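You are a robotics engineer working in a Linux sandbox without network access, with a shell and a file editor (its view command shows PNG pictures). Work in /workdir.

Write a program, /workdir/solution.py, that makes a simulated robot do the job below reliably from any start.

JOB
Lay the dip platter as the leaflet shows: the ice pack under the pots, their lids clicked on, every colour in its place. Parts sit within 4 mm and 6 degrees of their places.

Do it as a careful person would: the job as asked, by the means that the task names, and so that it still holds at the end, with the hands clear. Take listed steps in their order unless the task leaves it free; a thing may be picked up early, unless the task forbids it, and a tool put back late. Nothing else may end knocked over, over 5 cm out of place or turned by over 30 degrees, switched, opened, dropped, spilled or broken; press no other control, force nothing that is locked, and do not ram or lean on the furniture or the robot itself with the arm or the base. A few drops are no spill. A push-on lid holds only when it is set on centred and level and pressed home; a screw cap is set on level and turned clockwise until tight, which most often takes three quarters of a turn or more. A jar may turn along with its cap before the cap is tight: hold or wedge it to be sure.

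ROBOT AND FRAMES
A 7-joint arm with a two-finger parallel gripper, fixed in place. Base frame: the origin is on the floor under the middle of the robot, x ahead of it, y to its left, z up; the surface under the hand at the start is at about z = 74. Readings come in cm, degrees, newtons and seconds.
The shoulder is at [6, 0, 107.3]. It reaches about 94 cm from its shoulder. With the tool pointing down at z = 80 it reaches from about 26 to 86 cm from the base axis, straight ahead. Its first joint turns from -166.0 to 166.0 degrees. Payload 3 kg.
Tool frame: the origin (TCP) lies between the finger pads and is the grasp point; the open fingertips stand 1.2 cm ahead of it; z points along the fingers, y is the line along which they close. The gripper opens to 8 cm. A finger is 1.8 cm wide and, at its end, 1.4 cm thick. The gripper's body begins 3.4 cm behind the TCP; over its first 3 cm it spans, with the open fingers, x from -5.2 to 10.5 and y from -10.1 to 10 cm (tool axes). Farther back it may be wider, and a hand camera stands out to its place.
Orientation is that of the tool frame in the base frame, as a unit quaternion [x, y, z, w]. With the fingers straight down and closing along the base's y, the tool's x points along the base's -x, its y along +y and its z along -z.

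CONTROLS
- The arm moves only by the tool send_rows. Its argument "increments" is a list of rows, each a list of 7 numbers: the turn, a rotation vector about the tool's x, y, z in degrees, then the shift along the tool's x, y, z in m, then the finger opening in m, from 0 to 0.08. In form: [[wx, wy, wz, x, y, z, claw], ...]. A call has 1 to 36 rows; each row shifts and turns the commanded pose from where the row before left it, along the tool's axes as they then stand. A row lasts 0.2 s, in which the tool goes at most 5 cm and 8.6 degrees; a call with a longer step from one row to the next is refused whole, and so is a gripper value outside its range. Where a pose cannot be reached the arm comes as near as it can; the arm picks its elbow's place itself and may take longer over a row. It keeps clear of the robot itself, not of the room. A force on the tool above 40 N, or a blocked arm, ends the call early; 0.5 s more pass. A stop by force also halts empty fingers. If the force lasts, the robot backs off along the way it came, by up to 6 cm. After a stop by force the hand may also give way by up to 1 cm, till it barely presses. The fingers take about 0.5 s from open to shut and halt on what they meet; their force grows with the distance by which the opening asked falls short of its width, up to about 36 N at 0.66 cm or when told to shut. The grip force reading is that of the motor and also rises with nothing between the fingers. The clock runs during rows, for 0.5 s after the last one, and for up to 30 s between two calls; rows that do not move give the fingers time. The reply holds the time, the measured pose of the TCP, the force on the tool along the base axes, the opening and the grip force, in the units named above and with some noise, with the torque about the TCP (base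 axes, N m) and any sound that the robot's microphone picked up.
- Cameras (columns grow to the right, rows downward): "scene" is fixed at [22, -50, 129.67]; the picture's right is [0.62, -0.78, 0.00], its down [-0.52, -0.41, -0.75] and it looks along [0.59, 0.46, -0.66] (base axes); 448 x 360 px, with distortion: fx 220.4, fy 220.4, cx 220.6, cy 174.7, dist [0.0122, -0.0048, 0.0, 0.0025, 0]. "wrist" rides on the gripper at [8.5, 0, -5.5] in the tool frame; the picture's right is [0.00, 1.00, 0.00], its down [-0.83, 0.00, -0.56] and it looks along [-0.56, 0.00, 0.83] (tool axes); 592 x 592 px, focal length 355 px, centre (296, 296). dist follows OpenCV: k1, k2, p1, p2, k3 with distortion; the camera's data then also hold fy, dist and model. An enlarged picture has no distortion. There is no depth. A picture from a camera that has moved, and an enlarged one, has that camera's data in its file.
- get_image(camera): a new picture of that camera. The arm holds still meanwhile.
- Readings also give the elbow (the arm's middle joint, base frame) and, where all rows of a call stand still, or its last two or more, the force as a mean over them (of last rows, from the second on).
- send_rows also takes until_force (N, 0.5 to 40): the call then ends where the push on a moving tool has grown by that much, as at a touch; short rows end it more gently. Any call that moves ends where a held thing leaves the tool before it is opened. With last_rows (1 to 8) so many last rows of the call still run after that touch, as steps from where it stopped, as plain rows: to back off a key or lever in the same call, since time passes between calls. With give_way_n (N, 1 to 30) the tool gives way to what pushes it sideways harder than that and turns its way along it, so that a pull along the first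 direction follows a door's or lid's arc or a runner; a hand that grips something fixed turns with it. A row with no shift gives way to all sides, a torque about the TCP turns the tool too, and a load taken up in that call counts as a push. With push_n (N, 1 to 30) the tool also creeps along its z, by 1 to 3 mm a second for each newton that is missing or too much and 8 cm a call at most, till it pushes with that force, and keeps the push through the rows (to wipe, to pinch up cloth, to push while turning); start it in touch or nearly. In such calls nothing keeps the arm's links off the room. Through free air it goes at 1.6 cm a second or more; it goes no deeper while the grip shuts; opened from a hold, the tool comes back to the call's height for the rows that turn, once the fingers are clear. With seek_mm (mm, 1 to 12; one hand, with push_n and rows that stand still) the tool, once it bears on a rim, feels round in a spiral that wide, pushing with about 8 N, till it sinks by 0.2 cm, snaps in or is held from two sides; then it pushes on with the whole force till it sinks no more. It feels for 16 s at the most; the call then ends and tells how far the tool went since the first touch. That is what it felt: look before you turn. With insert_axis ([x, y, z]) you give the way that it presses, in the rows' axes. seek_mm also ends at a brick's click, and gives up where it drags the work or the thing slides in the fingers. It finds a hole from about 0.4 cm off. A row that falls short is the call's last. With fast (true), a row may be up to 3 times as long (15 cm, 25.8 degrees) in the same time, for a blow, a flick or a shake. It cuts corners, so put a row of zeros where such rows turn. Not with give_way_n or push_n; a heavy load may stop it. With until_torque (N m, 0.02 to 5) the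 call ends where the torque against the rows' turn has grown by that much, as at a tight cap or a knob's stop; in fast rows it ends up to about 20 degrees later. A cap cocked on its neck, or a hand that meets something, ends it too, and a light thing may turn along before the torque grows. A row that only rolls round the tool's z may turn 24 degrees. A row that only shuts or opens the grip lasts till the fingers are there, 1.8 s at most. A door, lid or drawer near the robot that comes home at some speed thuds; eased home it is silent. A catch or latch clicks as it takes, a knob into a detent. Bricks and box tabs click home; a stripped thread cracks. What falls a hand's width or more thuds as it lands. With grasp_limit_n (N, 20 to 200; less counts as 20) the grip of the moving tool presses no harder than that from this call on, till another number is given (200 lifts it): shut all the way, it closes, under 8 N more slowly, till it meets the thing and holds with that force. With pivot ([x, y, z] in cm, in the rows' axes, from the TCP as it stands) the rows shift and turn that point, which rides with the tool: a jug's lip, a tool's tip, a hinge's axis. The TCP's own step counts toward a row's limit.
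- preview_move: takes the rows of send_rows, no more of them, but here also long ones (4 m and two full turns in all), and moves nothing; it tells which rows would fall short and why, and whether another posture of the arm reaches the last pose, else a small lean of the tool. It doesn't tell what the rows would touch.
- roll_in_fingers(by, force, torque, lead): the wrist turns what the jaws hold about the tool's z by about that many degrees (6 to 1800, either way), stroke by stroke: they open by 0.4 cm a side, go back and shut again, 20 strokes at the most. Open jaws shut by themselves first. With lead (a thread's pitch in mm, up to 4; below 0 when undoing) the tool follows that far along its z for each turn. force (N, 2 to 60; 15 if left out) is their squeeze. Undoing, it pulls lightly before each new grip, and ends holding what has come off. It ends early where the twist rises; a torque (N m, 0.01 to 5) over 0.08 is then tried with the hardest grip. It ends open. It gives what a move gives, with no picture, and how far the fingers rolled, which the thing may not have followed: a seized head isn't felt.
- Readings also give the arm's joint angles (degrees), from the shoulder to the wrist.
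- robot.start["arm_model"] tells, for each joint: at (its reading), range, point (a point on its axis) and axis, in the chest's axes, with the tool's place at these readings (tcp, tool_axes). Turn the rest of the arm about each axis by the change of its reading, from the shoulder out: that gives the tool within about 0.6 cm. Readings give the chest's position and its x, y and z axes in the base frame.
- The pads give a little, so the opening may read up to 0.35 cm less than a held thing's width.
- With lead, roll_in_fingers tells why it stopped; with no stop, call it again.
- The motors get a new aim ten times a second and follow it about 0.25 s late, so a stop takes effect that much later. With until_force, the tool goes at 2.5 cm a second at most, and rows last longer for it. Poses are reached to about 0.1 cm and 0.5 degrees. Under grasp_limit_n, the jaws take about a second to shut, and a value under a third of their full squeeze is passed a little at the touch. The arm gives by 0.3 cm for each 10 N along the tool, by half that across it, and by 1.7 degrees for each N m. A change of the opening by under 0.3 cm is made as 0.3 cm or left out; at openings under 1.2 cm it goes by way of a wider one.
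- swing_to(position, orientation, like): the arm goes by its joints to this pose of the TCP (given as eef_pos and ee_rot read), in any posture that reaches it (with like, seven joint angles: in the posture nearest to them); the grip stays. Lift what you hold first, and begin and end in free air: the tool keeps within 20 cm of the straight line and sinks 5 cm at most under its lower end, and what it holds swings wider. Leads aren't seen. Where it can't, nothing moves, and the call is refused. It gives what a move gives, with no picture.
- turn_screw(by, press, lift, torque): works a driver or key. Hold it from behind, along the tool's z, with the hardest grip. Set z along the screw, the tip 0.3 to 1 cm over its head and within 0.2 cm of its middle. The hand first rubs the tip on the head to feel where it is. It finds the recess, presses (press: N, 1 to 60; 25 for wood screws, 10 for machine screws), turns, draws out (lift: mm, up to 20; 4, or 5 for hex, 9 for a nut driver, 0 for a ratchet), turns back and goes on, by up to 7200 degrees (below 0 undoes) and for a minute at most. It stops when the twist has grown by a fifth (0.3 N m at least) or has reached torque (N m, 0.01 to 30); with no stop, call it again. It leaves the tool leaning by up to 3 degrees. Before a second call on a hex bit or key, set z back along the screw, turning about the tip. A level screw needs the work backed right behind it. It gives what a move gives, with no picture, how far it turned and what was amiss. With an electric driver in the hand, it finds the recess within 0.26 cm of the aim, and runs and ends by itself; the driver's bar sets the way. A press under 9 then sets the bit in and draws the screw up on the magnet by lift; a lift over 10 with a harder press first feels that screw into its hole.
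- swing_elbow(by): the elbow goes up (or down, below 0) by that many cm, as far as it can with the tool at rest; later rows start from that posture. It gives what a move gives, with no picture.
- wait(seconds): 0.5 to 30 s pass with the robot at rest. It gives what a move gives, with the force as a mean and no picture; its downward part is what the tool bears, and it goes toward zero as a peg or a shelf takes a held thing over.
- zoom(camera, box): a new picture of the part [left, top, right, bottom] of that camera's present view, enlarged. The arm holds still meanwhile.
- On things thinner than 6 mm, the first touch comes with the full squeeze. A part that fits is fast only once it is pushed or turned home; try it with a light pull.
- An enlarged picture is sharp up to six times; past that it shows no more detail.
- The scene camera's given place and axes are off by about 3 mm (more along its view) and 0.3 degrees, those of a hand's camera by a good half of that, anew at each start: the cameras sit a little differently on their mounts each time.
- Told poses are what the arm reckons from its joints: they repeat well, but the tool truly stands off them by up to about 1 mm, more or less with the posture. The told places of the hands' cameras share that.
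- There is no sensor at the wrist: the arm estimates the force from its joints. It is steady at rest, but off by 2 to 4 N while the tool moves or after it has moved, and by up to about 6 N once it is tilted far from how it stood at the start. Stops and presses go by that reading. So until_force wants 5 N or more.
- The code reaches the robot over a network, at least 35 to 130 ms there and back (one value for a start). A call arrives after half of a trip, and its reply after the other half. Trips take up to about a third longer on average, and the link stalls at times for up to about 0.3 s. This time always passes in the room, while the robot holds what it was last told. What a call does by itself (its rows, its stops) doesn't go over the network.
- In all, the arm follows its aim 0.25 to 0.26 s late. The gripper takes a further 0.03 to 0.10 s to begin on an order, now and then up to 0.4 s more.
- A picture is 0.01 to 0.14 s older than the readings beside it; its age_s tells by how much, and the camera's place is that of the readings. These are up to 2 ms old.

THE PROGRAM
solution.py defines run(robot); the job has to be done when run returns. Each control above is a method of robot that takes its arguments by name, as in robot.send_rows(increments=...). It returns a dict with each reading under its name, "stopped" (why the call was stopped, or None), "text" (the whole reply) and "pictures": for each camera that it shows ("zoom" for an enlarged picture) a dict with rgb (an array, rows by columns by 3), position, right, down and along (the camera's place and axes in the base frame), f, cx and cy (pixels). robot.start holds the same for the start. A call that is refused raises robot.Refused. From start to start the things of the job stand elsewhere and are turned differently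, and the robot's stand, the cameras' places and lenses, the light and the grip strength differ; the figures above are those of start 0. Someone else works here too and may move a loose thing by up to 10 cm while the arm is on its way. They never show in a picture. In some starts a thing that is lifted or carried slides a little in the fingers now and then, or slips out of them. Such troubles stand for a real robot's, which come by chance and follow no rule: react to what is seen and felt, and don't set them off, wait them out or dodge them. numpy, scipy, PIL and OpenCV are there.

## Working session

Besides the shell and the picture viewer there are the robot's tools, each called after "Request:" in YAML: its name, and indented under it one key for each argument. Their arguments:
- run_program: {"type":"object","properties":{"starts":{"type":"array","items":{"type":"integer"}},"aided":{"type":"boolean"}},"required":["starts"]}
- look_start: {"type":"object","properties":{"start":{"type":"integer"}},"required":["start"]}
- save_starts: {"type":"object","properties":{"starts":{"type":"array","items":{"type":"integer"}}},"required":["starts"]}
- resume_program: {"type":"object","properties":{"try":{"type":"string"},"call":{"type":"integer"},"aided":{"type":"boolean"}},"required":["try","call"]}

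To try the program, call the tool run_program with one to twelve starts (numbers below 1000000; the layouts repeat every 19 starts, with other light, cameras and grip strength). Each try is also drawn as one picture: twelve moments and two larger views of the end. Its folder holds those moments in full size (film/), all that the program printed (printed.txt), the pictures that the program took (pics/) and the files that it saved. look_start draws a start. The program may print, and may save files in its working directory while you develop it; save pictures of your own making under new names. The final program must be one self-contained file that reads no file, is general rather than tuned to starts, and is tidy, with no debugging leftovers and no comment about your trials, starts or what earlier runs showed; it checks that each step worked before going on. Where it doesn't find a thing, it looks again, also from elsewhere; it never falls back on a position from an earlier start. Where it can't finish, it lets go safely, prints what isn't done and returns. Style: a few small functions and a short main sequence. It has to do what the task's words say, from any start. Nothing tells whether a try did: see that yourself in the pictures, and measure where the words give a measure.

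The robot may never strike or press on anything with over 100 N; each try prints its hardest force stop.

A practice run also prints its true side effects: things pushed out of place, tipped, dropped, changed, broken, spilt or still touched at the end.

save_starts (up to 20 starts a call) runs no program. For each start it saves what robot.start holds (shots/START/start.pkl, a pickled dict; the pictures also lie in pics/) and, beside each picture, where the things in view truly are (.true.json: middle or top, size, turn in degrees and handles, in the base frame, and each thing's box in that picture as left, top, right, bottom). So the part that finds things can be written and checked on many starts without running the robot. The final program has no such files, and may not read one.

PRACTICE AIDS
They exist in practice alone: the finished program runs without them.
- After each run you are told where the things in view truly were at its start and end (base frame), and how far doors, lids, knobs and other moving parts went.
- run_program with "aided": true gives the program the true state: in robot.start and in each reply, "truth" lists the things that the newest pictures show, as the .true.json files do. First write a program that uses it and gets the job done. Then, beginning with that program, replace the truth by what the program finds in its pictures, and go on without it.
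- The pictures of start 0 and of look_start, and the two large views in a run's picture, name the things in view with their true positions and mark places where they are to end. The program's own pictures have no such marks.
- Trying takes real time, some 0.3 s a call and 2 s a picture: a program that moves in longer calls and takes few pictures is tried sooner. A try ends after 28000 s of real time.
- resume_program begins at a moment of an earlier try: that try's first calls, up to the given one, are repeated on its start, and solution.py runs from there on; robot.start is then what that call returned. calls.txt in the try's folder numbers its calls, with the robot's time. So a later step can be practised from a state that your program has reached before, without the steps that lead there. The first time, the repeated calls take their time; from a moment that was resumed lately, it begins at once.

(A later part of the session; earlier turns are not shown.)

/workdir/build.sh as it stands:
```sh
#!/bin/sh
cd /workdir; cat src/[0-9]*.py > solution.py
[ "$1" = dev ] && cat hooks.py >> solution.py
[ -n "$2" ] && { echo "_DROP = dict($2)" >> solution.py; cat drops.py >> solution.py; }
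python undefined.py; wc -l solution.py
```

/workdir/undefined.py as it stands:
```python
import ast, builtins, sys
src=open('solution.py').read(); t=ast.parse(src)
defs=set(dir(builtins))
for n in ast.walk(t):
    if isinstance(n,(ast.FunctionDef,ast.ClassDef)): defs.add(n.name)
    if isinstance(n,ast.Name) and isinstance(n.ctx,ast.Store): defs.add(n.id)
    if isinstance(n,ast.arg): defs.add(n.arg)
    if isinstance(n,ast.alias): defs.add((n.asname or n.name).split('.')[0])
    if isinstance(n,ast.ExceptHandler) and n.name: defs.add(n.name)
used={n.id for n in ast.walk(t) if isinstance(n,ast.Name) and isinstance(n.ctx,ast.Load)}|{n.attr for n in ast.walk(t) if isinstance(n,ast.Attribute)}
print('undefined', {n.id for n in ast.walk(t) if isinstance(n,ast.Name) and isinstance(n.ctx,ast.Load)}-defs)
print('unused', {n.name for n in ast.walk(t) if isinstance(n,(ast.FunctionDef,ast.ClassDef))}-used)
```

Request:
run_program:
  starts: [521,502,47]
  aided: true

```text
start 521: the program ran to its end; ended at 200 s after 107 calls; force stops 0; side effects: none; picture: runs/057_start521/film.png
truly, at the start (base frame, cm): bamboo platter middle [47.8, 55.6, 76.4], turned -45.0 degrees; ice pack middle [25.2, 76.2, 75.7], turned -45.0 degrees; pot holder middle [31.5, 82.4, 77.2], turned -45.0 degrees; blue dip pot middle [69.2, 47.4, 77.4], turned -39.0 degrees; green dip pot middle [73.1, 41.3, 77.4], turned -45.0 degrees; red dip pot middle [81.8, 40.3, 77.1], turned -38.0 degrees; dip spoon middle [83.2, 31.5, 80.4], turned -45.0 degrees; dip spoon middle [77.9, 26.2, 80.4], turned -45.0 degrees; white divider middle [16.3, 76.4, 76.2], turned -45.0 degrees; white divider middle [25.5, 67.2, 76.2], turned -45.0 degrees; white divider middle [13.4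, 73.5, 76.2], turned -45.0 degrees; white divider middle [22.6, 64.3, 76.2], turned -45.0 degrees; carrot bundle middle [62.7, 27.4, 76.5], turned -45.0 degrees; cucumber bundle middle [66.4, 19.9, 76.5], turned 43.0 degrees; red pepper bundle middle [58.8, 31.3, 76.5], turned -45.0 degrees; white radish bundle middle [54.9, 35.1, 76.5], turned -45.0 degrees
truly, at the end (base frame, cm): bamboo platter middle [47.8, 55.6, 76.4], turned -45.0 degrees; ice pack middle [51.3, 59.1, 75.7], turned -45.0 degrees; pot holder middle [31.5, 82.4, 77.2], turned -45.0 degrees; white divider middle [16.3, 76.4, 76.2], turned -45.0 degrees; white divider middle [25.5, 67.2, 76.2], turned -45.0 degrees; white divider middle [13.4, 73.5, 76.2], turned -45.0 degrees; white divider middle [22.6, 64.3, 76.2], turned -45.0 degrees; platter leaflet middle [65.4, 72.6, 87.3], turned -46.0 degrees; platter parts board middle [25.5, 76.4, 74.9], turned -45.0 degrees; vegetable board middle [68.7, 33.3, 75.5], turned -45.0 degrees
error -0.15
lower (np.float64(3.0), 0.4) left 1.71 width 5.71 [25.45 76.2  77.9 ]
lower (np.float64(3.0), 0.4) left 1.68 width 6.12 [25.6  76.33 77.93]
lower (np.float64(3.0), 0.4) left 0.04 width 6.12 [25.42 76.08 76.31]
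lower (1.5,) left 0.05 width 5.57 [51.42 58.95 80.12]
lower (3.3, 0.2) left 0.88 width 1.01 [51.5  59.24 77.8 ]
Not finished: stop. Not laid: pot holder, green pot, blue pot, red pot, lid, lid, lid, spoon, spoon, divider, divider, divider, divider, carrot bundle, cucumber bundle, pepper bundle, radish bundle, corn bundle.

start 502: the program ran to its end; ended at 150 s after 76 calls; force stops 0; side effects: none; picture: runs/057_start502/film.png
truly, at the start (base frame, cm): bamboo platter middle [47.8, 55.6, 76.4], turned -45.0 degrees; ice pack middle [25.2, 76.2, 75.7], turned -45.0 degrees; pot holder middle [31.5, 82.4, 77.2], turned -45.0 degrees; blue dip pot middle [69.2, 47.4, 77.4], turned -39.0 degrees; green dip pot middle [73.1, 41.3, 77.4], turned -45.0 degrees; red dip pot middle [81.8, 40.3, 77.1], turned -38.0 degrees; dip spoon middle [83.2, 31.5, 80.4], turned -45.0 degrees; dip spoon middle [77.9, 26.2, 80.4], turned -45.0 degrees; white divider middle [16.3, 76.4, 76.2], turned -45.0 degrees; white divider middle [25.5, 67.2, 76.2], turned -45.0 degrees; white divider middle [13.4, 73.5, 76.2], turned -45.0 degrees; white divider middle [22.6, 64.3, 76.2], turned -45.0 degrees; carrot bundle middle [62.7, 27.4, 76.5], turned -45.0 degrees; cucumber bundle middle [66.4, 19.9, 76.5], turned 43.0 degrees; red pepper bundle middle [58.8, 31.3, 76.5], turned -45.0 degrees; white radish bundle middle [54.9, 35.1, 76.5], turned -45.0 degrees
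truly, at the end (base frame, cm): bamboo platter middle [47.8, 55.6, 76.4], turned -45.0 degrees; ice pack middle [51.3, 59.0, 75.7], turned -46.0 degrees; pot holder middle [31.5, 82.4, 77.2], turned -45.0 degrees; blue dip pot middle [69.2, 47.4, 77.4], turned -39.0 degrees; green dip pot middle [73.1, 41.3, 77.4], turned -45.0 degrees; red dip pot middle [81.8, 40.3, 77.1], turned -38.0 degrees; dip spoon middle [83.2, 31.5, 80.4], turned -45.0 degrees; dip spoon middle [77.9, 26.2, 80.4], turned -45.0 degrees; white divider middle [16.3, 76.4, 76.2], turned -45.0 degrees; white divider middle [25.5, 67.2, 76.2], turned -45.0 degrees; white divider middle [13.4, 73.5, 76.2], turned -45.0 degrees; white divider middle [22.6, 64.3, 76.2], turned -45.0 degrees; carrot bundle middle [62.7, 27.4, 76.5], turned -45.0 degrees; cucumber bundle middle [66.4, 19.9, 76.5], turned 43.0 degrees; red pepper bundle middle [58.8, 31.3, 76.5], turned -45.0 degrees; white radish bundle middle [54.9, 35.1, 76.5], turned -45.0 degrees
error 0.27
lower (np.float64(3.0), 0.4) left 0.05 width 6.01 [25.24 75.96 76.4 ]
lower (1.5,) left 0.08 width 5.59 [51.46 58.97 80.18]
lower (3.3, 0.2) left 0.85 width 1.01 [51.46 59.19 77.87]
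Not finished: stop. Not laid: pot holder, green pot, blue pot, red pot, lid, lid, lid, spoon, spoon, divider, divider, divider, divider, carrot bundle, cucumber bundle, pepper bundle, radish bundle, corn bundle.

start 47: the program ran to its end; ended at 149 s after 79 calls; force stops 0; side effects: none; picture: runs/057_start47/film.png
truly, at the start (base frame, cm): bamboo platter middle [68.1, 10.5, 76.4], turned -90.0 degrees; ice pack middle [66.7, 41.0, 75.7], turned -90.0 degrees; pot holder middle [75.5, 41.0, 77.2], turned -90.0 degrees; blue dip pot middle [75.9, -10.0, 77.4], turned -90.0 degrees; green dip pot middle [75.9, -17.5, 77.4], turned -90.0 degrees; red dip pot middle [81.1, -24.7, 77.2], turned 54.0 degrees; dip spoon middle [76.1, -31.5, 80.4], turned -90.0 degrees; dip spoon middle [68.6, -31.5, 80.4], turned -90.0 degrees; white divider middle [60.5, 47.5, 76.2], turned -90.0 degrees; white divider middle [60.5, 34.5, 76.2], turned -90.0 degrees; white divider middle [56.5, 47.5, 76.2], turned -90.0 degrees; white divider middle [56.5, 34.5, 76.2], turned -90.0 degrees; carrot bundle middle [58.7, -20.0, 76.5], turned -90.0 degrees; cucumber bundle middle [45.8, -16.7, 75.7], turned 75.0 degrees; red pepper bundle middle [58.7, -14.5, 76.5], turned -90.0 degrees; white radish bundle middle [58.7, -9.0, 76.5], turned -90.0 degrees
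truly, at the end (base frame, cm): bamboo platter middle [68.1, 10.5, 76.4], turned -90.0 degrees; ice pack middle [73.0, 10.5, 75.7], turned -90.0 degrees; pot holder middle [75.5, 41.0, 77.2], turned -90.0 degrees; blue dip pot middle [75.9, -10.0, 77.4], turned -90.0 degrees; green dip pot middle [75.9, -17.5, 77.4], turned -90.0 degrees; red dip pot middle [81.1, -24.7, 77.2], turned 54.0 degrees; dip spoon middle [76.1, -31.5, 80.4], turned -90.0 degrees; dip spoon middle [68.6, -31.5, 80.4], turned -90.0 degrees; white divider middle [60.5, 47.5, 76.2], turned -90.0 degrees; white divider middle [60.5, 34.5, 76.2], turned -90.0 degrees; white divider middle [56.5, 47.5, 76.2], turned -90.0 degrees; white divider middle [56.5, 34.5, 76.2], turned -90.0 degrees; carrot bundle middle [58.7, -20.0, 76.5], turned -90.0 degrees; cucumber bundle middle [45.8, -16.7, 75.7], turned 75.0 degrees; red pepper bundle middle [58.7, -14.5, 76.5], turned -90.0 degrees; white radish bundle middle [58.7, -9.0, 76.5], turned -90.0 degrees
error 0.15
lower (np.float64(3.0), 0.4) left 1.50 width 5.7 [66.63 40.91 77.88]
lower (np.float64(3.0), 0.4) left -0.02 width 6.09 [66.83 40.99 76.39]
lower (1.5,) left 0.02 width 5.59 [73.14 10.47 80.1 ]
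lower (3.3, 0.2) left 0.86 width 1.03 [73.21 10.56 77.85]
Not finished: stop. Not laid: pot holder, green pot, blue pot, red pot, lid, lid, lid, spoon, spoon, divider, divider, divider, divider, carrot bundle, cucumber bundle, pepper bundle, radish bundle, corn bundle.
```

```bash
cd /workdir && ./build.sh && grep -inE "truth|pickle|debug|open\(" solution.py; cp -r src src_v14 && cp solution.py final_v4.py && diff final_v3.py final_v4.py; tail -5 solution.py
```

```text
undefined set()
unused {'__init__', 'run'}
1757 solution.py
1301,1302c1301,1313
< def pick_up(arm, table, load):
<     part, arm.opening = load.part, load.opening
---
> def reach_round(arm, load):
>     """Lowers the open fingers round the part; where they have little play, it is also tried with either one further out."""
>     deeper = 0.2 * is_thin(load.part, load.part.pose)
>     for aside in (0, -0.16, 0.16) if load.opening < load.width + 0.6 else [0]:
>         arm.opening = load.opening + 2 * abs(aside)
>         arm.move_exactly(shifted(load.grasp @ pose(aside * EY), 3.0 * EZ))
>         if arm.lower(3.0 + deeper, 0.4) <= 0.4 + deeper:
>             return
>     raise Setback("the fingers met something")
> 
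> 
> def pick_up(arm, load):
>     part = load.part
1304,1307c1315
<     arm.move_exactly(shifted(load.grasp, 3.0 * EZ))
<     deeper = 0.2 * is_thin(part, part.pose)
<     if arm.lower(3.0 + deeper, 0.4) > 0.4 + deeper:
<         raise Setback("the fingers met something")
---
>     reach_round(arm, load)
1658c1666
<     pick_up(arm, table, load)
---
>     pick_up(arm, load)
            if look_over(arm, table):
                return print("The platter is laid.")
        raise Setback("parts keep leaving their places")
    except (Setback, robot.Refused) as reason:
        give_up(arm, table, reason)
```

Request:
run_program:
  starts: [523,524,525,526,527]

```text
start 523: the program ran to its end; ended at 1488 s after 811 calls; force stops 0; side effects: none; picture: runs/058_start523/film.png
truly, at the start (base frame, cm): bamboo platter middle [51.3, 52.0, 76.4], turned -45.0 degrees; ice pack middle [28.8, 72.6, 75.7], turned -45.0 degrees; pot holder middle [35.0, 78.8, 77.2], turned -45.0 degrees; blue dip pot middle [71.3, 43.1, 77.4], turned -45.0 degrees; green dip pot middle [76.7, 37.8, 77.4], turned -45.0 degrees; red dip pot middle [86.1, 35.5, 77.2], turned -136.0 degrees; dip spoon middle [86.7, 28.0, 80.4], turned -45.0 degrees; dip spoon middle [81.4, 22.7, 80.4], turned -45.0 degrees; white divider middle [19.8, 72.8, 76.2], turned -45.0 degrees; white divider middle [29.0, 63.6, 76.2], turned -45.0 degrees; white divider middle [17.0, 70.0, 76.2], turned -45.0 degrees; white divider middle [26.2, 60.8, 76.2], turned -45.0 degrees; carrot bundle middle [67.0, 20.8, 76.5], turned -143.0 degrees; cucumber bundle middle [57.7, 17.0, 75.7], turned -148.0 degrees; red pepper bundle middle [62.4, 27.7, 76.5], turned -45.0 degrees; white radish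 bundle middle [58.5, 31.6, 76.5], turned -45.0 degrees
truly, at the end (base frame, cm): bamboo platter middle [51.3, 52.0, 76.4], turned -45.0 degrees; ice pack middle [55.0, 55.7, 75.7], turned -46.0 degrees; pot holder middle [55.1, 55.6, 79.4], turned -45.0 degrees; blue dip pot middle [55.0, 55.5, 79.2], turned -29.0 degrees; green dip pot middle [48.8, 61.7, 79.2], turned -1.0 degrees; red dip pot middle [61.2, 49.3, 79.2], turned -5.0 degrees; dip spoon middle [58.2, 52.4, 82.2], turned -42.0 degrees; dip spoon middle [52.0, 58.8, 82.2], turned -46.0 degrees; white divider middle [42.4, 54.3, 76.2], turned -135.0 degrees; white divider middle [46.2, 50.7, 76.2], turned -135.0 degrees; white divider middle [49.9, 46.9, 76.2], turned 45.0 degrees; white divider middle [53.7, 43.2, 76.2], turned -135.0 degrees; carrot bundle middle [40.8, 56.4, 76.5], turned -45.0 degrees; cucumber bundle middle [44.5, 52.6, 76.5], turned -45.0 degrees; red pepper bundle middle [48.1, 48.9, 76.5], turned -46.0 degrees; white radish bundle middle [51.9, 45.0, 76.6], turned -45.0 degrees
divider: it slipped out of the fingers
divider: the fingers met something
divider: no grasp is free
The platter is laid.

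start 524: the program ran to its end; ended at 1054 s after 656 calls; force stops 0; side effects: none; picture: runs/058_start524/film.png
truly, at the start (base frame, cm): bamboo platter middle [68.1, 20.5, 76.4], turned -90.0 degrees; ice pack middle [66.7, 51.0, 75.7], turned -90.0 degrees; pot holder middle [75.5, 51.0, 77.2], turned -90.0 degrees; blue dip pot middle [75.9, 0.0, 77.4], turned -90.0 degrees; green dip pot middle [75.9, -7.5, 77.4], turned -90.0 degrees; red dip pot middle [78.6, -14.9, 77.4], turned 116.0 degrees; dip spoon middle [76.1, -21.5, 80.4], turned -90.0 degrees; dip spoon middle [68.6, -21.5, 80.4], turned -90.0 degrees; white divider middle [60.5, 57.5, 76.2], turned -90.0 degrees; white divider middle [60.5, 44.5, 76.2], turned -90.0 degrees; white divider middle [56.5, 57.5, 76.2], turned -90.0 degrees; white divider middle [56.5, 44.5, 76.2], turned -90.0 degrees; carrot bundle middle [45.1, -8.6, 75.7], turned -37.0 degrees; cucumber bundle middle [58.7, -21.0, 76.5], turned -90.0 degrees; red pepper bundle middle [47.2, -18.3, 75.7], turned -144.0 degrees; white radish bundle middle [58.7, 1.0, 76.5], turned -90.0 degrees
truly, at the end (base frame, cm): bamboo platter middle [68.1, 20.5, 76.4], turned -90.0 degrees; ice pack middle [73.2, 20.5, 75.7], turned -90.0 degrees; pot holder middle [73.1, 20.4, 79.4], turned -90.0 degrees; blue dip pot middle [73.0, 20.3, 79.2], turned -80.0 degrees; green dip pot middle [73.1, 29.2, 79.2], turned -78.0 degrees; red dip pot middle [73.1, 11.6, 79.2], turned -125.0 degrees; dip spoon middle [73.1, 15.9, 82.2], turned -90.0 degrees; dip spoon middle [73.0, 24.8, 82.2], turned -90.0 degrees; white divider middle [63.5, 28.5, 76.2], turned -180.0 degrees; white divider middle [63.5,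 23.2, 76.2], turned -180.0 degrees; white divider middle [63.5, 17.8, 76.2], turned -180.0 degrees; white divider middle [63.4, 12.5, 76.2], turned -180.0 degrees; carrot bundle middle [63.6, 31.1, 76.6], turned -90.0 degrees; cucumber bundle middle [63.4, 25.9, 76.5], turned -91.0 degrees; red pepper bundle middle [63.5, 20.5, 76.5], turned -89.0 degrees; white radish bundle middle [63.4, 15.2, 76.5], turned -90.0 degrees
divider: it slipped out of the fingers
The platter is laid.

start 525: the program ran to its end; ended at 999 s after 592 calls; force stops 0; side effects: none; picture: runs/058_start525/film.png
truly, at the start (base frame, cm): bamboo platter middle [68.1, 5.5, 76.4], turned -90.0 degrees; ice pack middle [66.7, 36.0, 75.7], turned -90.0 degrees; pot holder middle [75.5, 36.0, 77.2], turned -90.0 degrees; blue dip pot middle [75.4, -13.6, 77.4], turned -140.0 degrees; green dip pot middle [75.9, -22.5, 77.4], turned -90.0 degrees; red dip pot middle [77.8, -30.4, 77.4], turned -30.0 degrees; dip spoon middle [76.1, -36.5, 80.4], turned -90.0 degrees; dip spoon middle [68.6, -36.5, 80.4], turned -90.0 degrees; white divider middle [60.5, 42.5, 76.2], turned -90.0 degrees; white divider middle [60.5, 29.5, 76.2], turned -90.0 degrees; white divider middle [56.5, 42.5, 76.2], turned -90.0 degrees; white divider middle [56.5, 29.5, 76.2], turned -90.0 degrees; carrot bundle middle [58.7, -25.0, 76.5], turned -90.0 degrees; cucumber bundle middle [59.2, -37.7, 76.5], turned -2.0 degrees; red pepper bundle middle [46.1, -21.1, 75.7], turned -70.0 degrees; white radish bundle middle [58.7, -14.0, 76.5], turned -90.0 degrees
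truly, at the end (base frame, cm): bamboo platter middle [68.1, 5.5, 76.4], turned -90.0 degrees; ice pack middle [73.2, 5.5, 75.7], turned -91.0 degrees; pot holder middle [73.3, 5.7, 79.4], turned -90.0 degrees; blue dip pot middle [73.1, 5.5, 79.2], turned -27.0 degrees; green dip pot middle [73.2, 14.3, 79.2], turned -78.0 degrees; red dip pot middle [73.2, -3.1, 79.2], turned 8.0 degrees; dip spoon middle [73.4, 1.3, 82.2], turned -90.0 degrees; dip spoon middle [73.3, 10.1, 82.2], turned -90.0 degrees; white divider middle [63.5, 13.5, 76.2], turned -180.0 degrees; white divider middle [63.6, 8.2, 76.2], turned -180.0 degrees; white divider middle [63.6, 2.9, 76.2], turned -180.0 degrees; white divider middle [63.5, -2.4, 76.2], turned 180.0 degrees; carrot bundle middle [63.5, 16.1, 76.6], turned -90.0 degrees; cucumber bundle middle [63.5, 10.8, 76.5], turned 90.0 degrees; red pepper bundle middle [63.5, 5.5, 76.5], turned -90.0 degrees; white radish bundle middle [63.5, 0.2, 76.5], turned -91.0 degrees
The platter is laid.

start 526: the program ran to its end; ended at 1061 s after 629 calls; force stops 0; side effects: none; picture: runs/058_start526/film.png
truly, at the start (base frame, cm): bamboo platter middle [68.1, 15.5, 76.4], turned -90.0 degrees; ice pack middle [66.7, 46.0, 75.7], turned -90.0 degrees; pot holder middle [75.5, 46.0, 77.2], turned -90.0 degrees; blue dip pot middle [75.9, -5.0, 77.4], turned -90.0 degrees; green dip pot middle [75.9, -12.5, 77.4], turned -90.0 degrees; red dip pot middle [75.9, -20.0, 77.4], turned -90.0 degrees; dip spoon middle [76.1, -26.5, 80.4], turned -90.0 degrees; dip spoon middle [68.6, -26.5, 80.4], turned -90.0 degrees; white divider middle [60.5, 52.5, 76.2], turned -90.0 degrees; white divider middle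 [60.5, 39.5, 76.2], turned -90.0 degrees; white divider middle [56.5, 52.5, 76.2], turned -90.0 degrees; white divider middle [56.5, 39.5, 76.2], turned -90.0 degrees; carrot bundle middle [40.4, -15.6, 75.7], turned -122.0 degrees; cucumber bundle middle [58.7, -26.0, 76.5], turned -90.0 degrees; red pepper bundle middle [43.1, -26.4, 75.7], turned 50.0 degrees; white radish bundle middle [58.7, -4.0, 76.5], turned -90.0 degrees
truly, at the end (base frame, cm): bamboo platter middle [68.3, 15.6, 76.4], turned -90.0 degrees; ice pack middle [73.3, 15.5, 75.7], turned -91.0 degrees; pot holder middle [73.2, 15.5, 79.4], turned -90.0 degrees; blue dip pot middle [73.2, 15.4, 79.2], turned -85.0 degrees; green dip pot middle [73.1, 24.3, 79.2], turned -89.0 degrees; red dip pot middle [73.2, 6.8, 79.2], turned 41.0 degrees; dip spoon middle [73.3, 11.0, 82.2], turned -90.0 degrees; dip spoon middle [73.2, 19.8, 82.2], turned -90.0 degrees; white divider middle [63.7, 23.5, 76.2], turned 180.0 degrees; white divider middle [63.7, 18.2, 76.2], turned 180.0 degrees; white divider middle [63.6, 7.7, 76.2], turned 180.0 degrees; white divider middle [63.7, 12.9, 76.2], turned 180.0 degrees; carrot bundle middle [63.8, 26.1, 76.6], turned -90.0 degrees; cucumber bundle middle [63.8, 20.9, 76.5], turned -91.0 degrees; red pepper bundle middle [63.7, 15.7, 76.5], turned 90.0 degrees; white radish bundle middle [63.7, 10.5, 76.6], turned 90.0 degrees
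radish bundle: it is not where it was
The platter is laid.

start 527: the program ran to its end; ended at 988 s after 578 calls; force stops 0; side effects: none; picture: runs/058_start527/film.png
truly, at the start (base frame, cm): bamboo platter middle [68.1, 10.5, 76.4], turned -90.0 degrees; ice pack middle [66.7, 41.0, 75.7], turned -90.0 degrees; pot holder middle [75.5, 41.0, 77.2], turned -90.0 degrees; blue dip pot middle [75.9, -10.0, 77.4], turned -90.0 degrees; green dip pot middle [75.9, -17.5, 77.4], turned -90.0 degrees; red dip pot middle [77.8, -25.7, 77.4], turned -104.0 degrees; dip spoon middle [76.1, -31.5, 80.4], turned -90.0 degrees; dip spoon middle [68.6, -31.5, 80.4], turned -90.0 degrees; white divider middle [60.5, 47.5, 76.2], turned -90.0 degrees; white divider middle [60.5, 34.5, 76.2], turned -90.0 degrees; white divider middle [56.5, 47.5, 76.2], turned -90.0 degrees; white divider middle [56.5, 34.5, 76.2], turned -90.0 degrees; carrot bundle middle [55.9, -22.9, 76.5], turned -3.0 degrees; cucumber bundle middle [60.5, -32.3, 76.5], turned -8.0 degrees; red pepper bundle middle [58.7, -14.5, 76.5], turned -90.0 degrees; white radish bundle middle [58.7, -9.0, 76.5], turned -90.0 degrees
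truly, at the end (base frame, cm): bamboo platter middle [68.4, 10.5, 76.4], turned -90.0 degrees; ice pack middle [73.2, 10.5, 75.7], turned -90.0 degrees; pot holder middle [73.2, 10.5, 79.4], turned -90.0 degrees; blue dip pot middle [73.2, 10.6, 79.2], turned -78.0 degrees; green dip pot middle [73.1, 19.2, 79.2], turned -88.0 degrees; red dip pot middle [73.2, 1.8, 79.2], turned 59.0 degrees; dip spoon middle [73.2, 6.0, 82.2], turned -89.0 degrees; dip spoon middle [73.3, 14.8, 82.2], turned -90.0 degrees; white divider middle [63.7, 18.5, 76.2], turned -180.0 degrees; white divider middle [63.6, 13.2, 76.2], turned 180.0 degrees; white divider middle [63.7, 7.9, 76.2], turned -180.0 degrees; white divider middle [63.7, 2.6, 76.2], turned -180.0 degrees; carrot bundle middle [63.7, 21.1, 76.5], turned 90.0 degrees; cucumber bundle middle [63.7, 15.9, 76.5], turned 90.0 degrees; red pepper bundle middle [63.7, 10.6, 76.5], turned -90.0 degrees; white radish bundle middle [63.7, 5.2, 76.5], turned -90.0 degrees
The platter is laid.
```

Request:
run_program:
  starts: [528,529,530,531,532]

```text
start 528: the program ran to its end; ended at 1168 s after 663 calls; force stops 1, the hardest at 40 N; side effects: none; picture: runs/059_start528/film.png
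truly, at the start (base frame, cm): bamboo platter middle [68.1, 10.5, 76.4], turned -90.0 degrees; ice pack middle [66.7, 41.0, 75.7], turned -90.0 degrees; pot holder middle [75.5, 41.0, 77.2], turned -90.0 degrees; blue dip pot middle [75.9, -10.0, 77.4], turned -90.0 degrees; green dip pot middle [81.8, -17.8, 77.0], turned -124.0 degrees; red dip pot middle [75.9, -25.0, 77.4], turned -90.0 degrees; dip spoon middle [76.1, -31.5, 80.4], turned -90.0 degrees; dip spoon middle [68.6, -31.5, 80.4], turned -90.0 degrees; white divider middle [60.5, 47.5, 76.2], turned -90.0 degrees; white divider middle [60.5, 34.5, 76.2], turned -90.0 degrees; white divider middle [56.5, 47.5, 76.2], turned -90.0 degrees; white divider middle [56.5, 34.5, 76.2], turned -90.0 degrees; carrot bundle middle [58.7, -20.0, 76.5], turned -90.0 degrees; cucumber bundle middle [46.4, -28.0, 75.7], turned 102.0 degrees; red pepper bundle middle [44.4, -19.4, 75.7], turned -53.0 degrees; white radish bundle middle [58.7, -9.0, 76.5], turned -90.0 degrees
truly, at the end (base frame, cm): bamboo platter middle [68.1, 10.5, 76.4], turned -90.0 degrees; ice pack middle [73.0, 10.4, 75.7], turned -91.0 degrees; pot holder middle [73.1, 10.6, 79.4], turned -90.0 degrees; blue dip pot middle [73.1, 10.6, 79.2], turned -77.0 degrees; green dip pot middle [73.0, 19.4, 79.2], turned -67.0 degrees; red dip pot middle [73.1, 1.9, 79.2], turned 42.0 degrees; dip spoon middle [73.0, 15.0, 82.2], turned -90.0 degrees; dip spoon middle [73.1, 6.1, 82.2], turned -89.0 degrees; white divider middle [63.4, 18.5, 76.2], turned -180.0 degrees; white divider middle [63.5, 13.1, 76.2], turned 180.0 degrees; white divider middle [63.5, 7.9, 76.2], turned -180.0 degrees; white divider middle [63.5, 2.7, 76.2], turned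 -180.0 degrees; carrot bundle middle [63.5, 21.1, 76.5], turned -90.0 degrees; cucumber bundle middle [63.5, 15.9, 76.5], turned 90.0 degrees; red pepper bundle middle [63.4, 10.5, 76.5], turned -90.0 degrees; white radish bundle middle [63.5, 5.2, 76.6], turned -90.0 degrees
lid: the fingers did not close on it
The platter is laid.

start 529: the program ran to its end; ended at 1104 s after 630 calls; force stops 0; side effects: none; picture: runs/059_start529/film.png
truly, at the start (base frame, cm): bamboo platter middle [68.1, 15.5, 76.4], turned -90.0 degrees; ice pack middle [66.7, 46.0, 75.7], turned -90.0 degrees; pot holder middle [75.5, 46.0, 77.2], turned -90.0 degrees; blue dip pot middle [75.9, -5.0, 77.4], turned -90.0 degrees; green dip pot middle [79.3, -11.5, 77.4], turned -176.0 degrees; red dip pot middle [81.9, -22.1, 77.0], turned 123.0 degrees; dip spoon middle [76.1, -26.5, 80.4], turned -90.0 degrees; dip spoon middle [68.6, -26.5, 80.4], turned -90.0 degrees; white divider middle [60.5, 52.5, 76.2], turned -90.0 degrees; white divider middle [60.5, 39.5, 76.2], turned -90.0 degrees; white divider middle [56.5, 52.5, 76.2], turned -90.0 degrees; white divider middle [56.5, 39.5, 76.2], turned -90.0 degrees; carrot bundle middle [43.9, -21.2, 75.7], turned -148.0 degrees; cucumber bundle middle [58.7, -26.0, 76.5], turned -90.0 degrees; red pepper bundle middle [48.2, -11.8, 75.7], turned 77.0 degrees; white radish bundle middle [58.7, -4.0, 76.5], turned -90.0 degrees
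truly, at the end (base frame, cm): bamboo platter middle [68.0, 15.5, 76.4], turned -90.0 degrees; ice pack middle [73.3, 15.5, 75.7], turned -90.0 degrees; pot holder middle [73.2, 15.5, 79.4], turned -90.0 degrees; blue dip pot middle [73.4, 15.4, 79.2], turned -98.0 degrees; green dip pot middle [73.2, 24.2, 79.2], turned -167.0 degrees; red dip pot middle [73.2, 6.6, 79.2], turned -166.0 degrees; dip spoon middle [73.2, 19.8, 82.2], turned -90.0 degrees; dip spoon middle [73.2, 11.0, 82.2], turned -90.0 degrees; white divider middle [63.3, 18.1, 76.2], turned -180.0 degrees; white divider middle [63.3, 23.4, 76.2], turned -180.0 degrees; white divider middle [63.3, 7.6, 76.2], turned 180.0 degrees; white divider middle [63.4, 12.8, 76.2], turned -180.0 degrees; carrot bundle middle [63.5, 26.1, 76.5], turned -90.0 degrees; cucumber bundle middle [63.5, 20.8, 76.5], turned -90.0 degrees; red pepper bundle middle [63.4, 15.4, 76.5], turned 90.0 degrees; white radish bundle middle [63.3, 10.2, 76.6], turned -90.0 degrees
corn bundle: it is not where it was
The platter is laid.

start 530: the program ran to its end; ended at 1036 s after 623 calls; force stops 0; side effects: none; picture: runs/059_start530/film.png
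truly, at the start (base frame, cm): bamboo platter middle [68.1, 15.5, 76.4], turned -90.0 degrees; ice pack middle [66.7, 46.0, 75.7], turned -90.0 degrees; pot holder middle [75.5, 46.0, 77.2], turned -90.0 degrees; blue dip pot middle [75.9, -5.0, 77.4], turned -90.0 degrees; green dip pot middle [79.7, -15.3, 77.4], turned -161.0 degrees; red dip pot middle [82.1, -22.5, 77.0], turned 164.0 degrees; dip spoon middle [76.1, -26.5, 80.4], turned -90.0 degrees; dip spoon middle [68.6, -26.5, 80.4], turned -90.0 degrees; white divider middle [60.5, 52.5, 76.2], turned -90.0 degrees; white divider middle [60.5, 39.5, 76.2], turned -90.0 degrees; white divider middle [56.5, 52.5, 76.2], turned -90.0 degrees; white divider middle [56.5, 39.5, 76.2], turned -90.0 degrees; carrot bundle middle [58.7, -15.0, 76.5], turned -90.0 degrees; cucumber bundle middle [36.1, -14.3, 75.7], turned 64.0 degrees; red pepper bundle middle [58.7, -9.5, 76.5], turned -90.0 degrees; white radish bundle middle [58.7, -4.0, 76.5], turned -90.0 degrees
truly, at the end (base frame, cm): bamboo platter middle [68.1, 15.5, 76.4], turned -90.0 degrees; ice pack middle [73.3, 15.5, 75.7], turned -89.0 degrees; pot holder middle [73.0, 15.6, 79.4], turned -90.0 degrees; blue dip pot middle [73.0, 15.6, 79.2], turned -69.0 degrees; green dip pot middle [73.0, 24.4, 79.2], turned -153.0 degrees; red dip pot middle [72.9, 6.7, 79.2], turned -119.0 degrees; dip spoon middle [72.9, 11.1, 82.2], turned -91.0 degrees; dip spoon middle [72.9, 20.0, 82.2], turned -90.0 degrees; white divider middle [63.6, 23.5, 76.2], turned -180.0 degrees; white divider middle [63.4, 18.2, 76.2], turned -180.0 degrees; white divider middle [63.4, 7.6, 76.2], turned 180.0 degrees; white divider middle [63.4, 12.9, 76.2], turned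 -180.0 degrees; carrot bundle middle [63.5, 26.0, 76.5], turned -90.0 degrees; cucumber bundle middle [63.5, 20.9, 76.5], turned 90.0 degrees; red pepper bundle middle [63.5, 15.6, 76.5], turned -90.0 degrees; white radish bundle middle [63.5, 10.4, 76.5], turned -90.0 degrees
The platter is laid.

start 531: the program ran to its end; ended at 972 s after 585 calls; force stops 0; side effects: none; picture: runs/059_start531/film.png
truly, at the start (base frame, cm): bamboo platter middle [68.1, 10.5, 76.4], turned -90.0 degrees; ice pack middle [66.7, 41.0, 75.7], turned -90.0 degrees; pot holder middle [75.5, 41.0, 77.2], turned -90.0 degrees; blue dip pot middle [75.9, -10.0, 77.4], turned -90.0 degrees; green dip pot middle [81.2, -18.7, 77.2], turned -83.0 degrees; red dip pot middle [79.4, -26.0, 77.4], turned -101.0 degrees; dip spoon middle [76.1, -31.5, 80.4], turned -90.0 degrees; dip spoon middle [68.6, -31.5, 80.4], turned -90.0 degrees; white divider middle [60.5, 47.5, 76.2], turned -90.0 degrees; white divider middle [60.5, 34.5, 76.2], turned -90.0 degrees; white divider middle [56.5, 47.5, 76.2], turned -90.0 degrees; white divider middle [56.5, 34.5, 76.2], turned -90.0 degrees; carrot bundle middle [58.7, -20.0, 76.5], turned -90.0 degrees; cucumber bundle middle [54.7, -32.5, 76.5], turned 155.0 degrees; red pepper bundle middle [58.7, -14.5, 76.5], turned -90.0 degrees; white radish bundle middle [58.7, -9.0, 76.5], turned -90.0 degrees
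truly, at the end (base frame, cm): bamboo platter middle [68.1, 10.5, 76.4], turned -90.0 degrees; ice pack middle [73.3, 10.6, 75.7], turned -89.0 degrees; pot holder middle [73.3, 10.7, 79.4], turned -90.0 degrees; blue dip pot middle [73.2, 10.5, 79.2], turned -76.0 degrees; green dip pot middle [73.2, 19.4, 79.2], turned -14.0 degrees; red dip pot middle [73.2, 1.8, 79.2], turned -142.0 degrees; dip spoon middle [73.3, 6.3, 82.2], turned -90.0 degrees; dip spoon middle [73.3, 15.1, 82.2], turned -92.0 degrees; white divider middle [63.5, 13.2, 76.2], turned 180.0 degrees; white divider middle [63.5, 18.5, 76.2], turned 180.0 degrees; white divider middle [63.5, 2.5, 76.2], turned 180.0 degrees; white divider middle [63.4, 7.9, 76.2], turned -180.0 degrees; carrot bundle middle [63.4, 21.1, 76.5], turned -90.0 degrees; cucumber bundle middle [63.3, 15.8, 76.5], turned 90.0 degrees; red pepper bundle middle [63.4, 10.6, 76.5], turned -90.0 degrees; white radish bundle middle [63.4, 5.2, 76.6], turned -90.0 degrees
The platter is laid.

start 532: the program ran to its end; ended at 1065 s after 609 calls; force stops 0; side effects: none; picture: runs/059_start532/film.png
truly, at the start (base frame, cm): bamboo platter middle [67.8, 5.4, 76.4], turned -90.0 degrees; ice pack middle [66.7, 36.0, 75.7], turned -90.0 degrees; pot holder middle [75.5, 36.0, 77.2], turned -90.0 degrees; blue dip pot middle [75.9, -15.0, 77.4], turned -90.0 degrees; green dip pot middle [75.9, -22.5, 77.4], turned -90.0 degrees; red dip pot middle [79.5, -29.1, 77.4], turned 174.0 degrees; dip spoon middle [76.1, -36.5, 80.4], turned -90.0 degrees; dip spoon middle [68.6, -36.5, 80.4], turned -90.0 degrees; white divider middle [60.5, 42.5, 76.2], turned -90.0 degrees; white divider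 middle [60.5, 29.5, 76.2], turned -90.0 degrees; white divider middle [56.5, 42.5, 76.2], turned -90.0 degrees; white divider middle [56.5, 29.5, 76.2], turned -90.0 degrees; carrot bundle middle [58.7, -25.0, 76.5], turned -90.0 degrees; cucumber bundle middle [46.6, -31.8, 75.7], turned 118.0 degrees; red pepper bundle middle [58.7, -19.5, 76.5], turned -90.0 degrees; white radish bundle middle [58.7, -14.0, 76.5], turned -90.0 degrees
truly, at the end (base frame, cm): bamboo platter middle [67.8, 5.4, 76.4], turned -90.0 degrees; ice pack middle [72.8, 5.5, 75.7], turned -90.0 degrees; pot holder middle [72.9, 5.4, 79.4], turned -90.0 degrees; blue dip pot middle [72.9, 5.5, 79.2], turned 30.0 degrees; green dip pot middle [72.9, 14.2, 79.2], turned -83.0 degrees; red dip pot middle [72.8, -3.3, 79.2], turned 174.0 degrees; dip spoon middle [72.9, 0.9, 82.2], turned -90.0 degrees; dip spoon middle [72.9, 9.9, 82.2], turned -91.0 degrees; white divider middle [63.2, 13.4, 76.2], turned -180.0 degrees; white divider middle [63.2, 8.1, 76.2], turned -180.0 degrees; white divider middle [63.1, -2.5, 76.2], turned -180.0 degrees; white divider middle [63.3, 2.8, 76.2], turned -180.0 degrees; carrot bundle middle [63.2, 15.9, 76.5], turned -90.0 degrees; cucumber bundle middle [63.2, 10.7, 76.5], turned 90.0 degrees; red pepper bundle middle [63.2, 5.4, 76.5], turned -89.0 degrees; white radish bundle middle [63.1, 0.2, 76.5], turned -90.0 degrees
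The platter is laid.
```

```bash
cd /workdir && md5sum solution.py final_v4.py && ls runs/059_start528/film | head -30; grep -v "send_rows$\|wait$\|get_image$" runs/059_start528/calls.txt | head; python - <<'EOF'
import cv2, glob, numpy as np
ims=[]
for d in sorted(glob.glob('runs/05[89]_*')):
    fs=sorted(glob.glob(d+'/pics/*_wrist.png'),key=lambda f:int(f.split('/')[-1].split('_')[0]))
    im=cv2.imread(d+'/film.png')[600:1000,760:1160].copy()
    im=cv2.resize(cv2.imread(fs[-1]),(400,400),interpolation=cv2.INTER_AREA)
    cv2.putText(im,d[-3:],(3,18),0,0.6,(0,0,255),2); ims.append(im)
ims+= [0*ims[0]]*2
cv2.imwrite('view/m.png',np.vstack([np.hstack(ims[i:i+4]) for i in range(0,12,4)]))
EOF
```

```text
f311edea5c0f97b3977038641e2b6ab3  solution.py
f311edea5c0f97b3977038641e2b6ab3  final_v4.py
00_0s.png
01_37s.png
02_98s.png
03_141s.png
04_194s.png
05_286s.png
06_356s.png
07_508s.png
08_712s.png
09_878s.png
10_1026s.png
11_1168s.png
```

View /workdir/view/m.png

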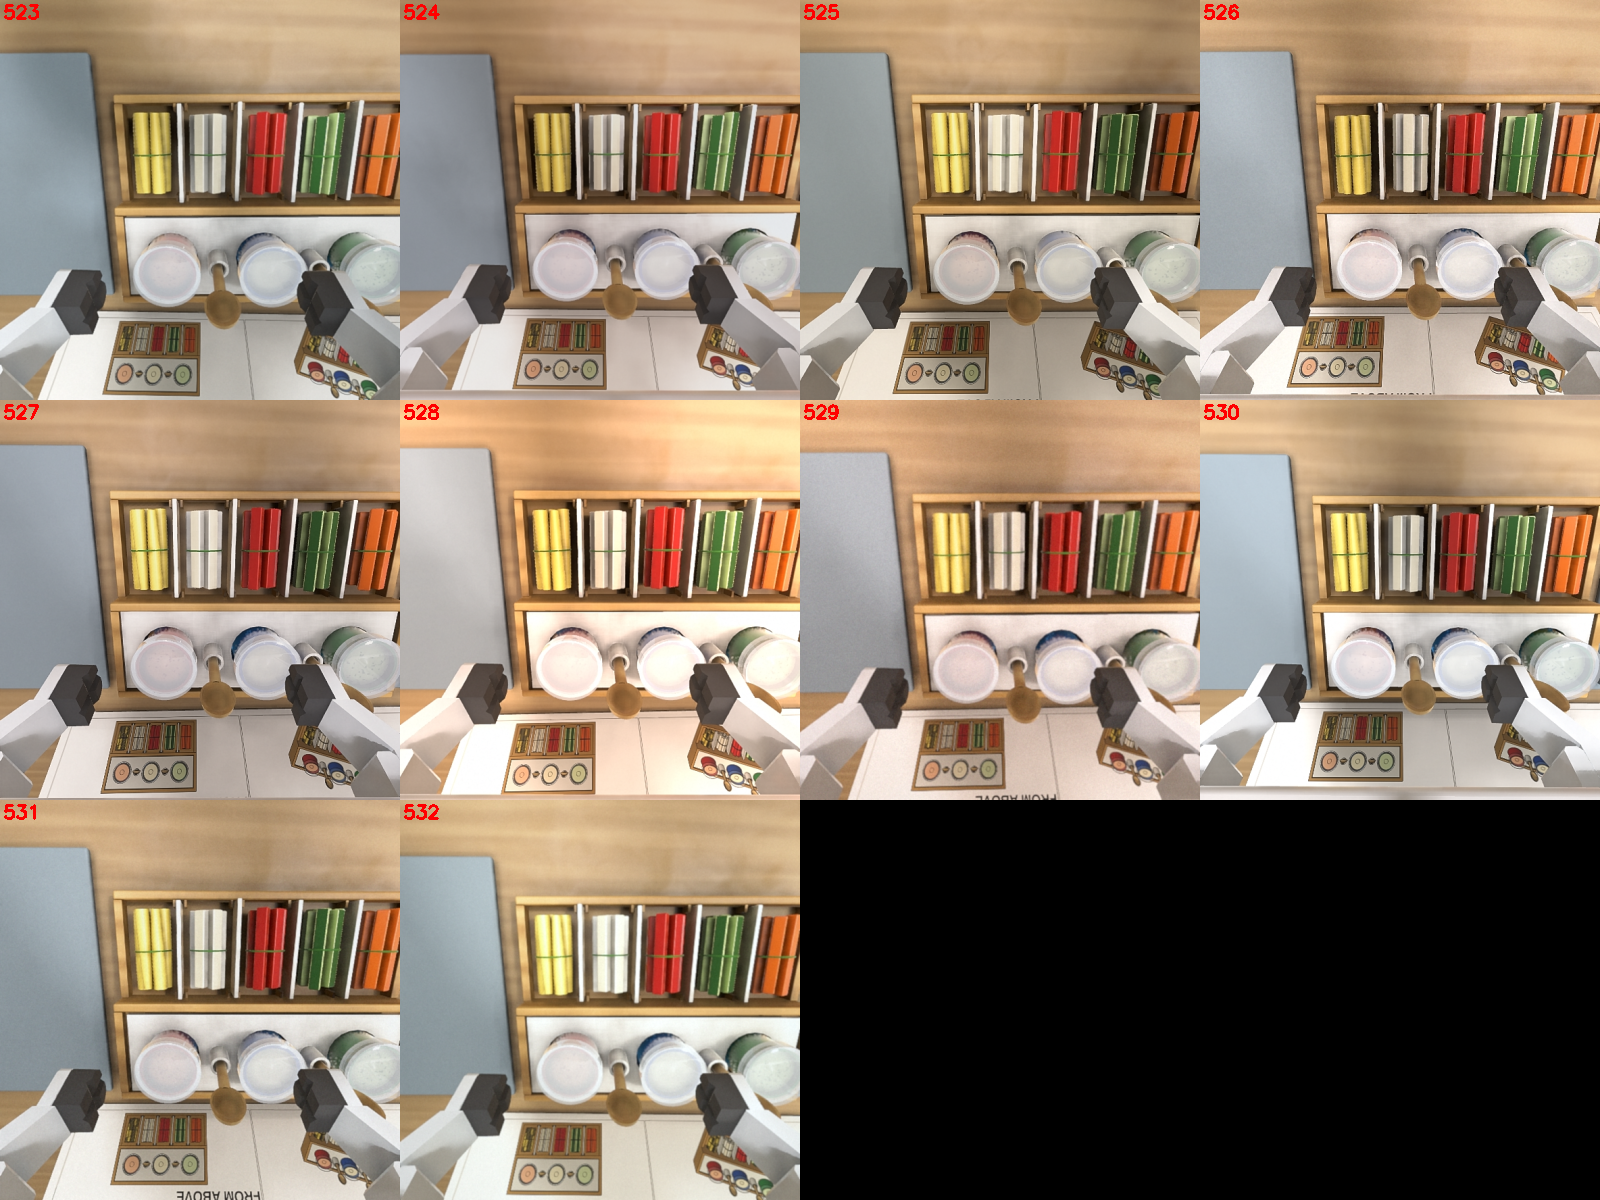

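View /workdir/runs/059_start528/film.png

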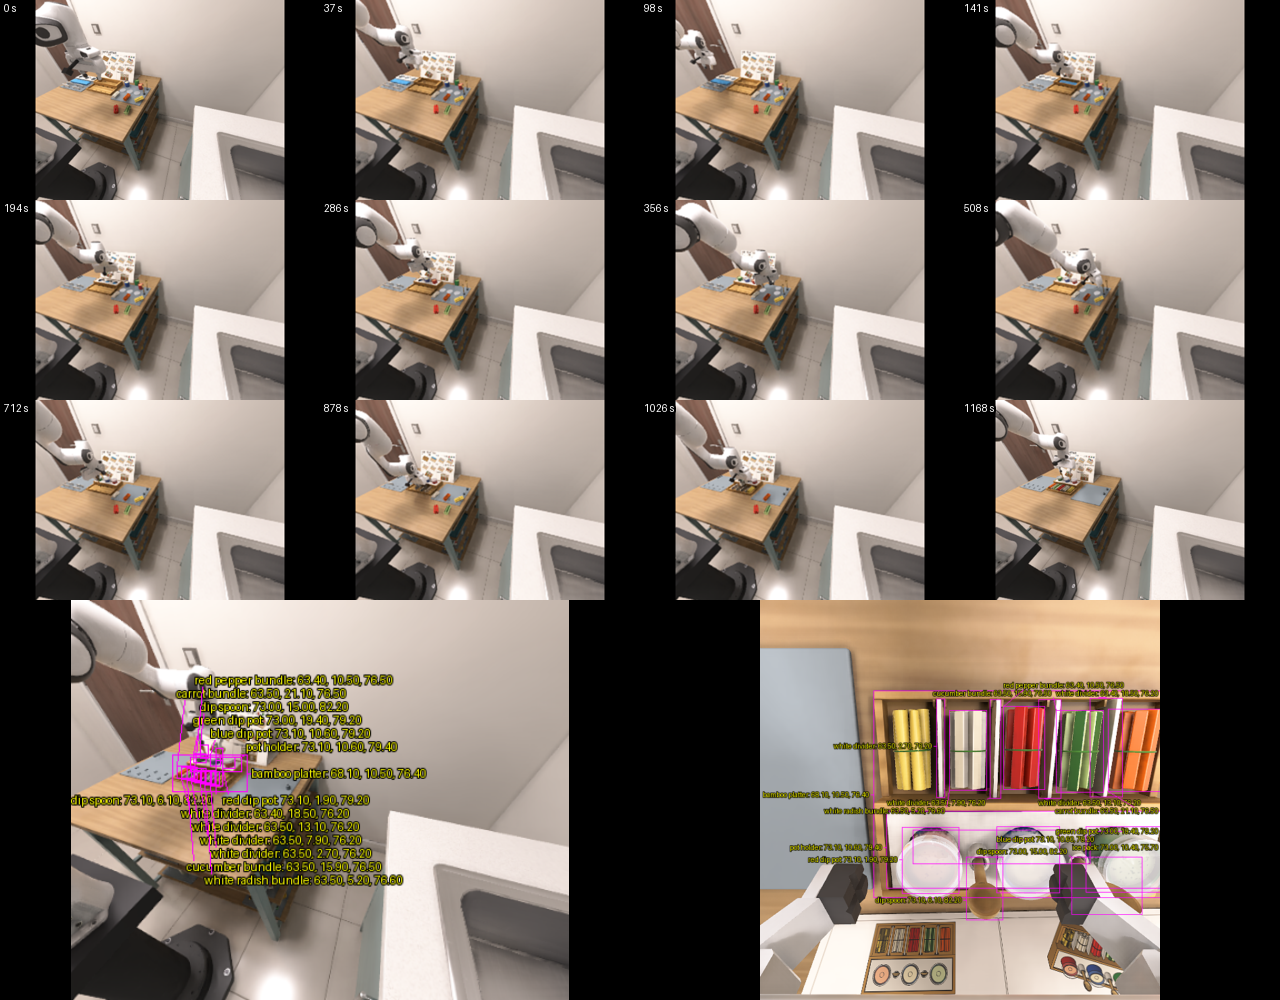

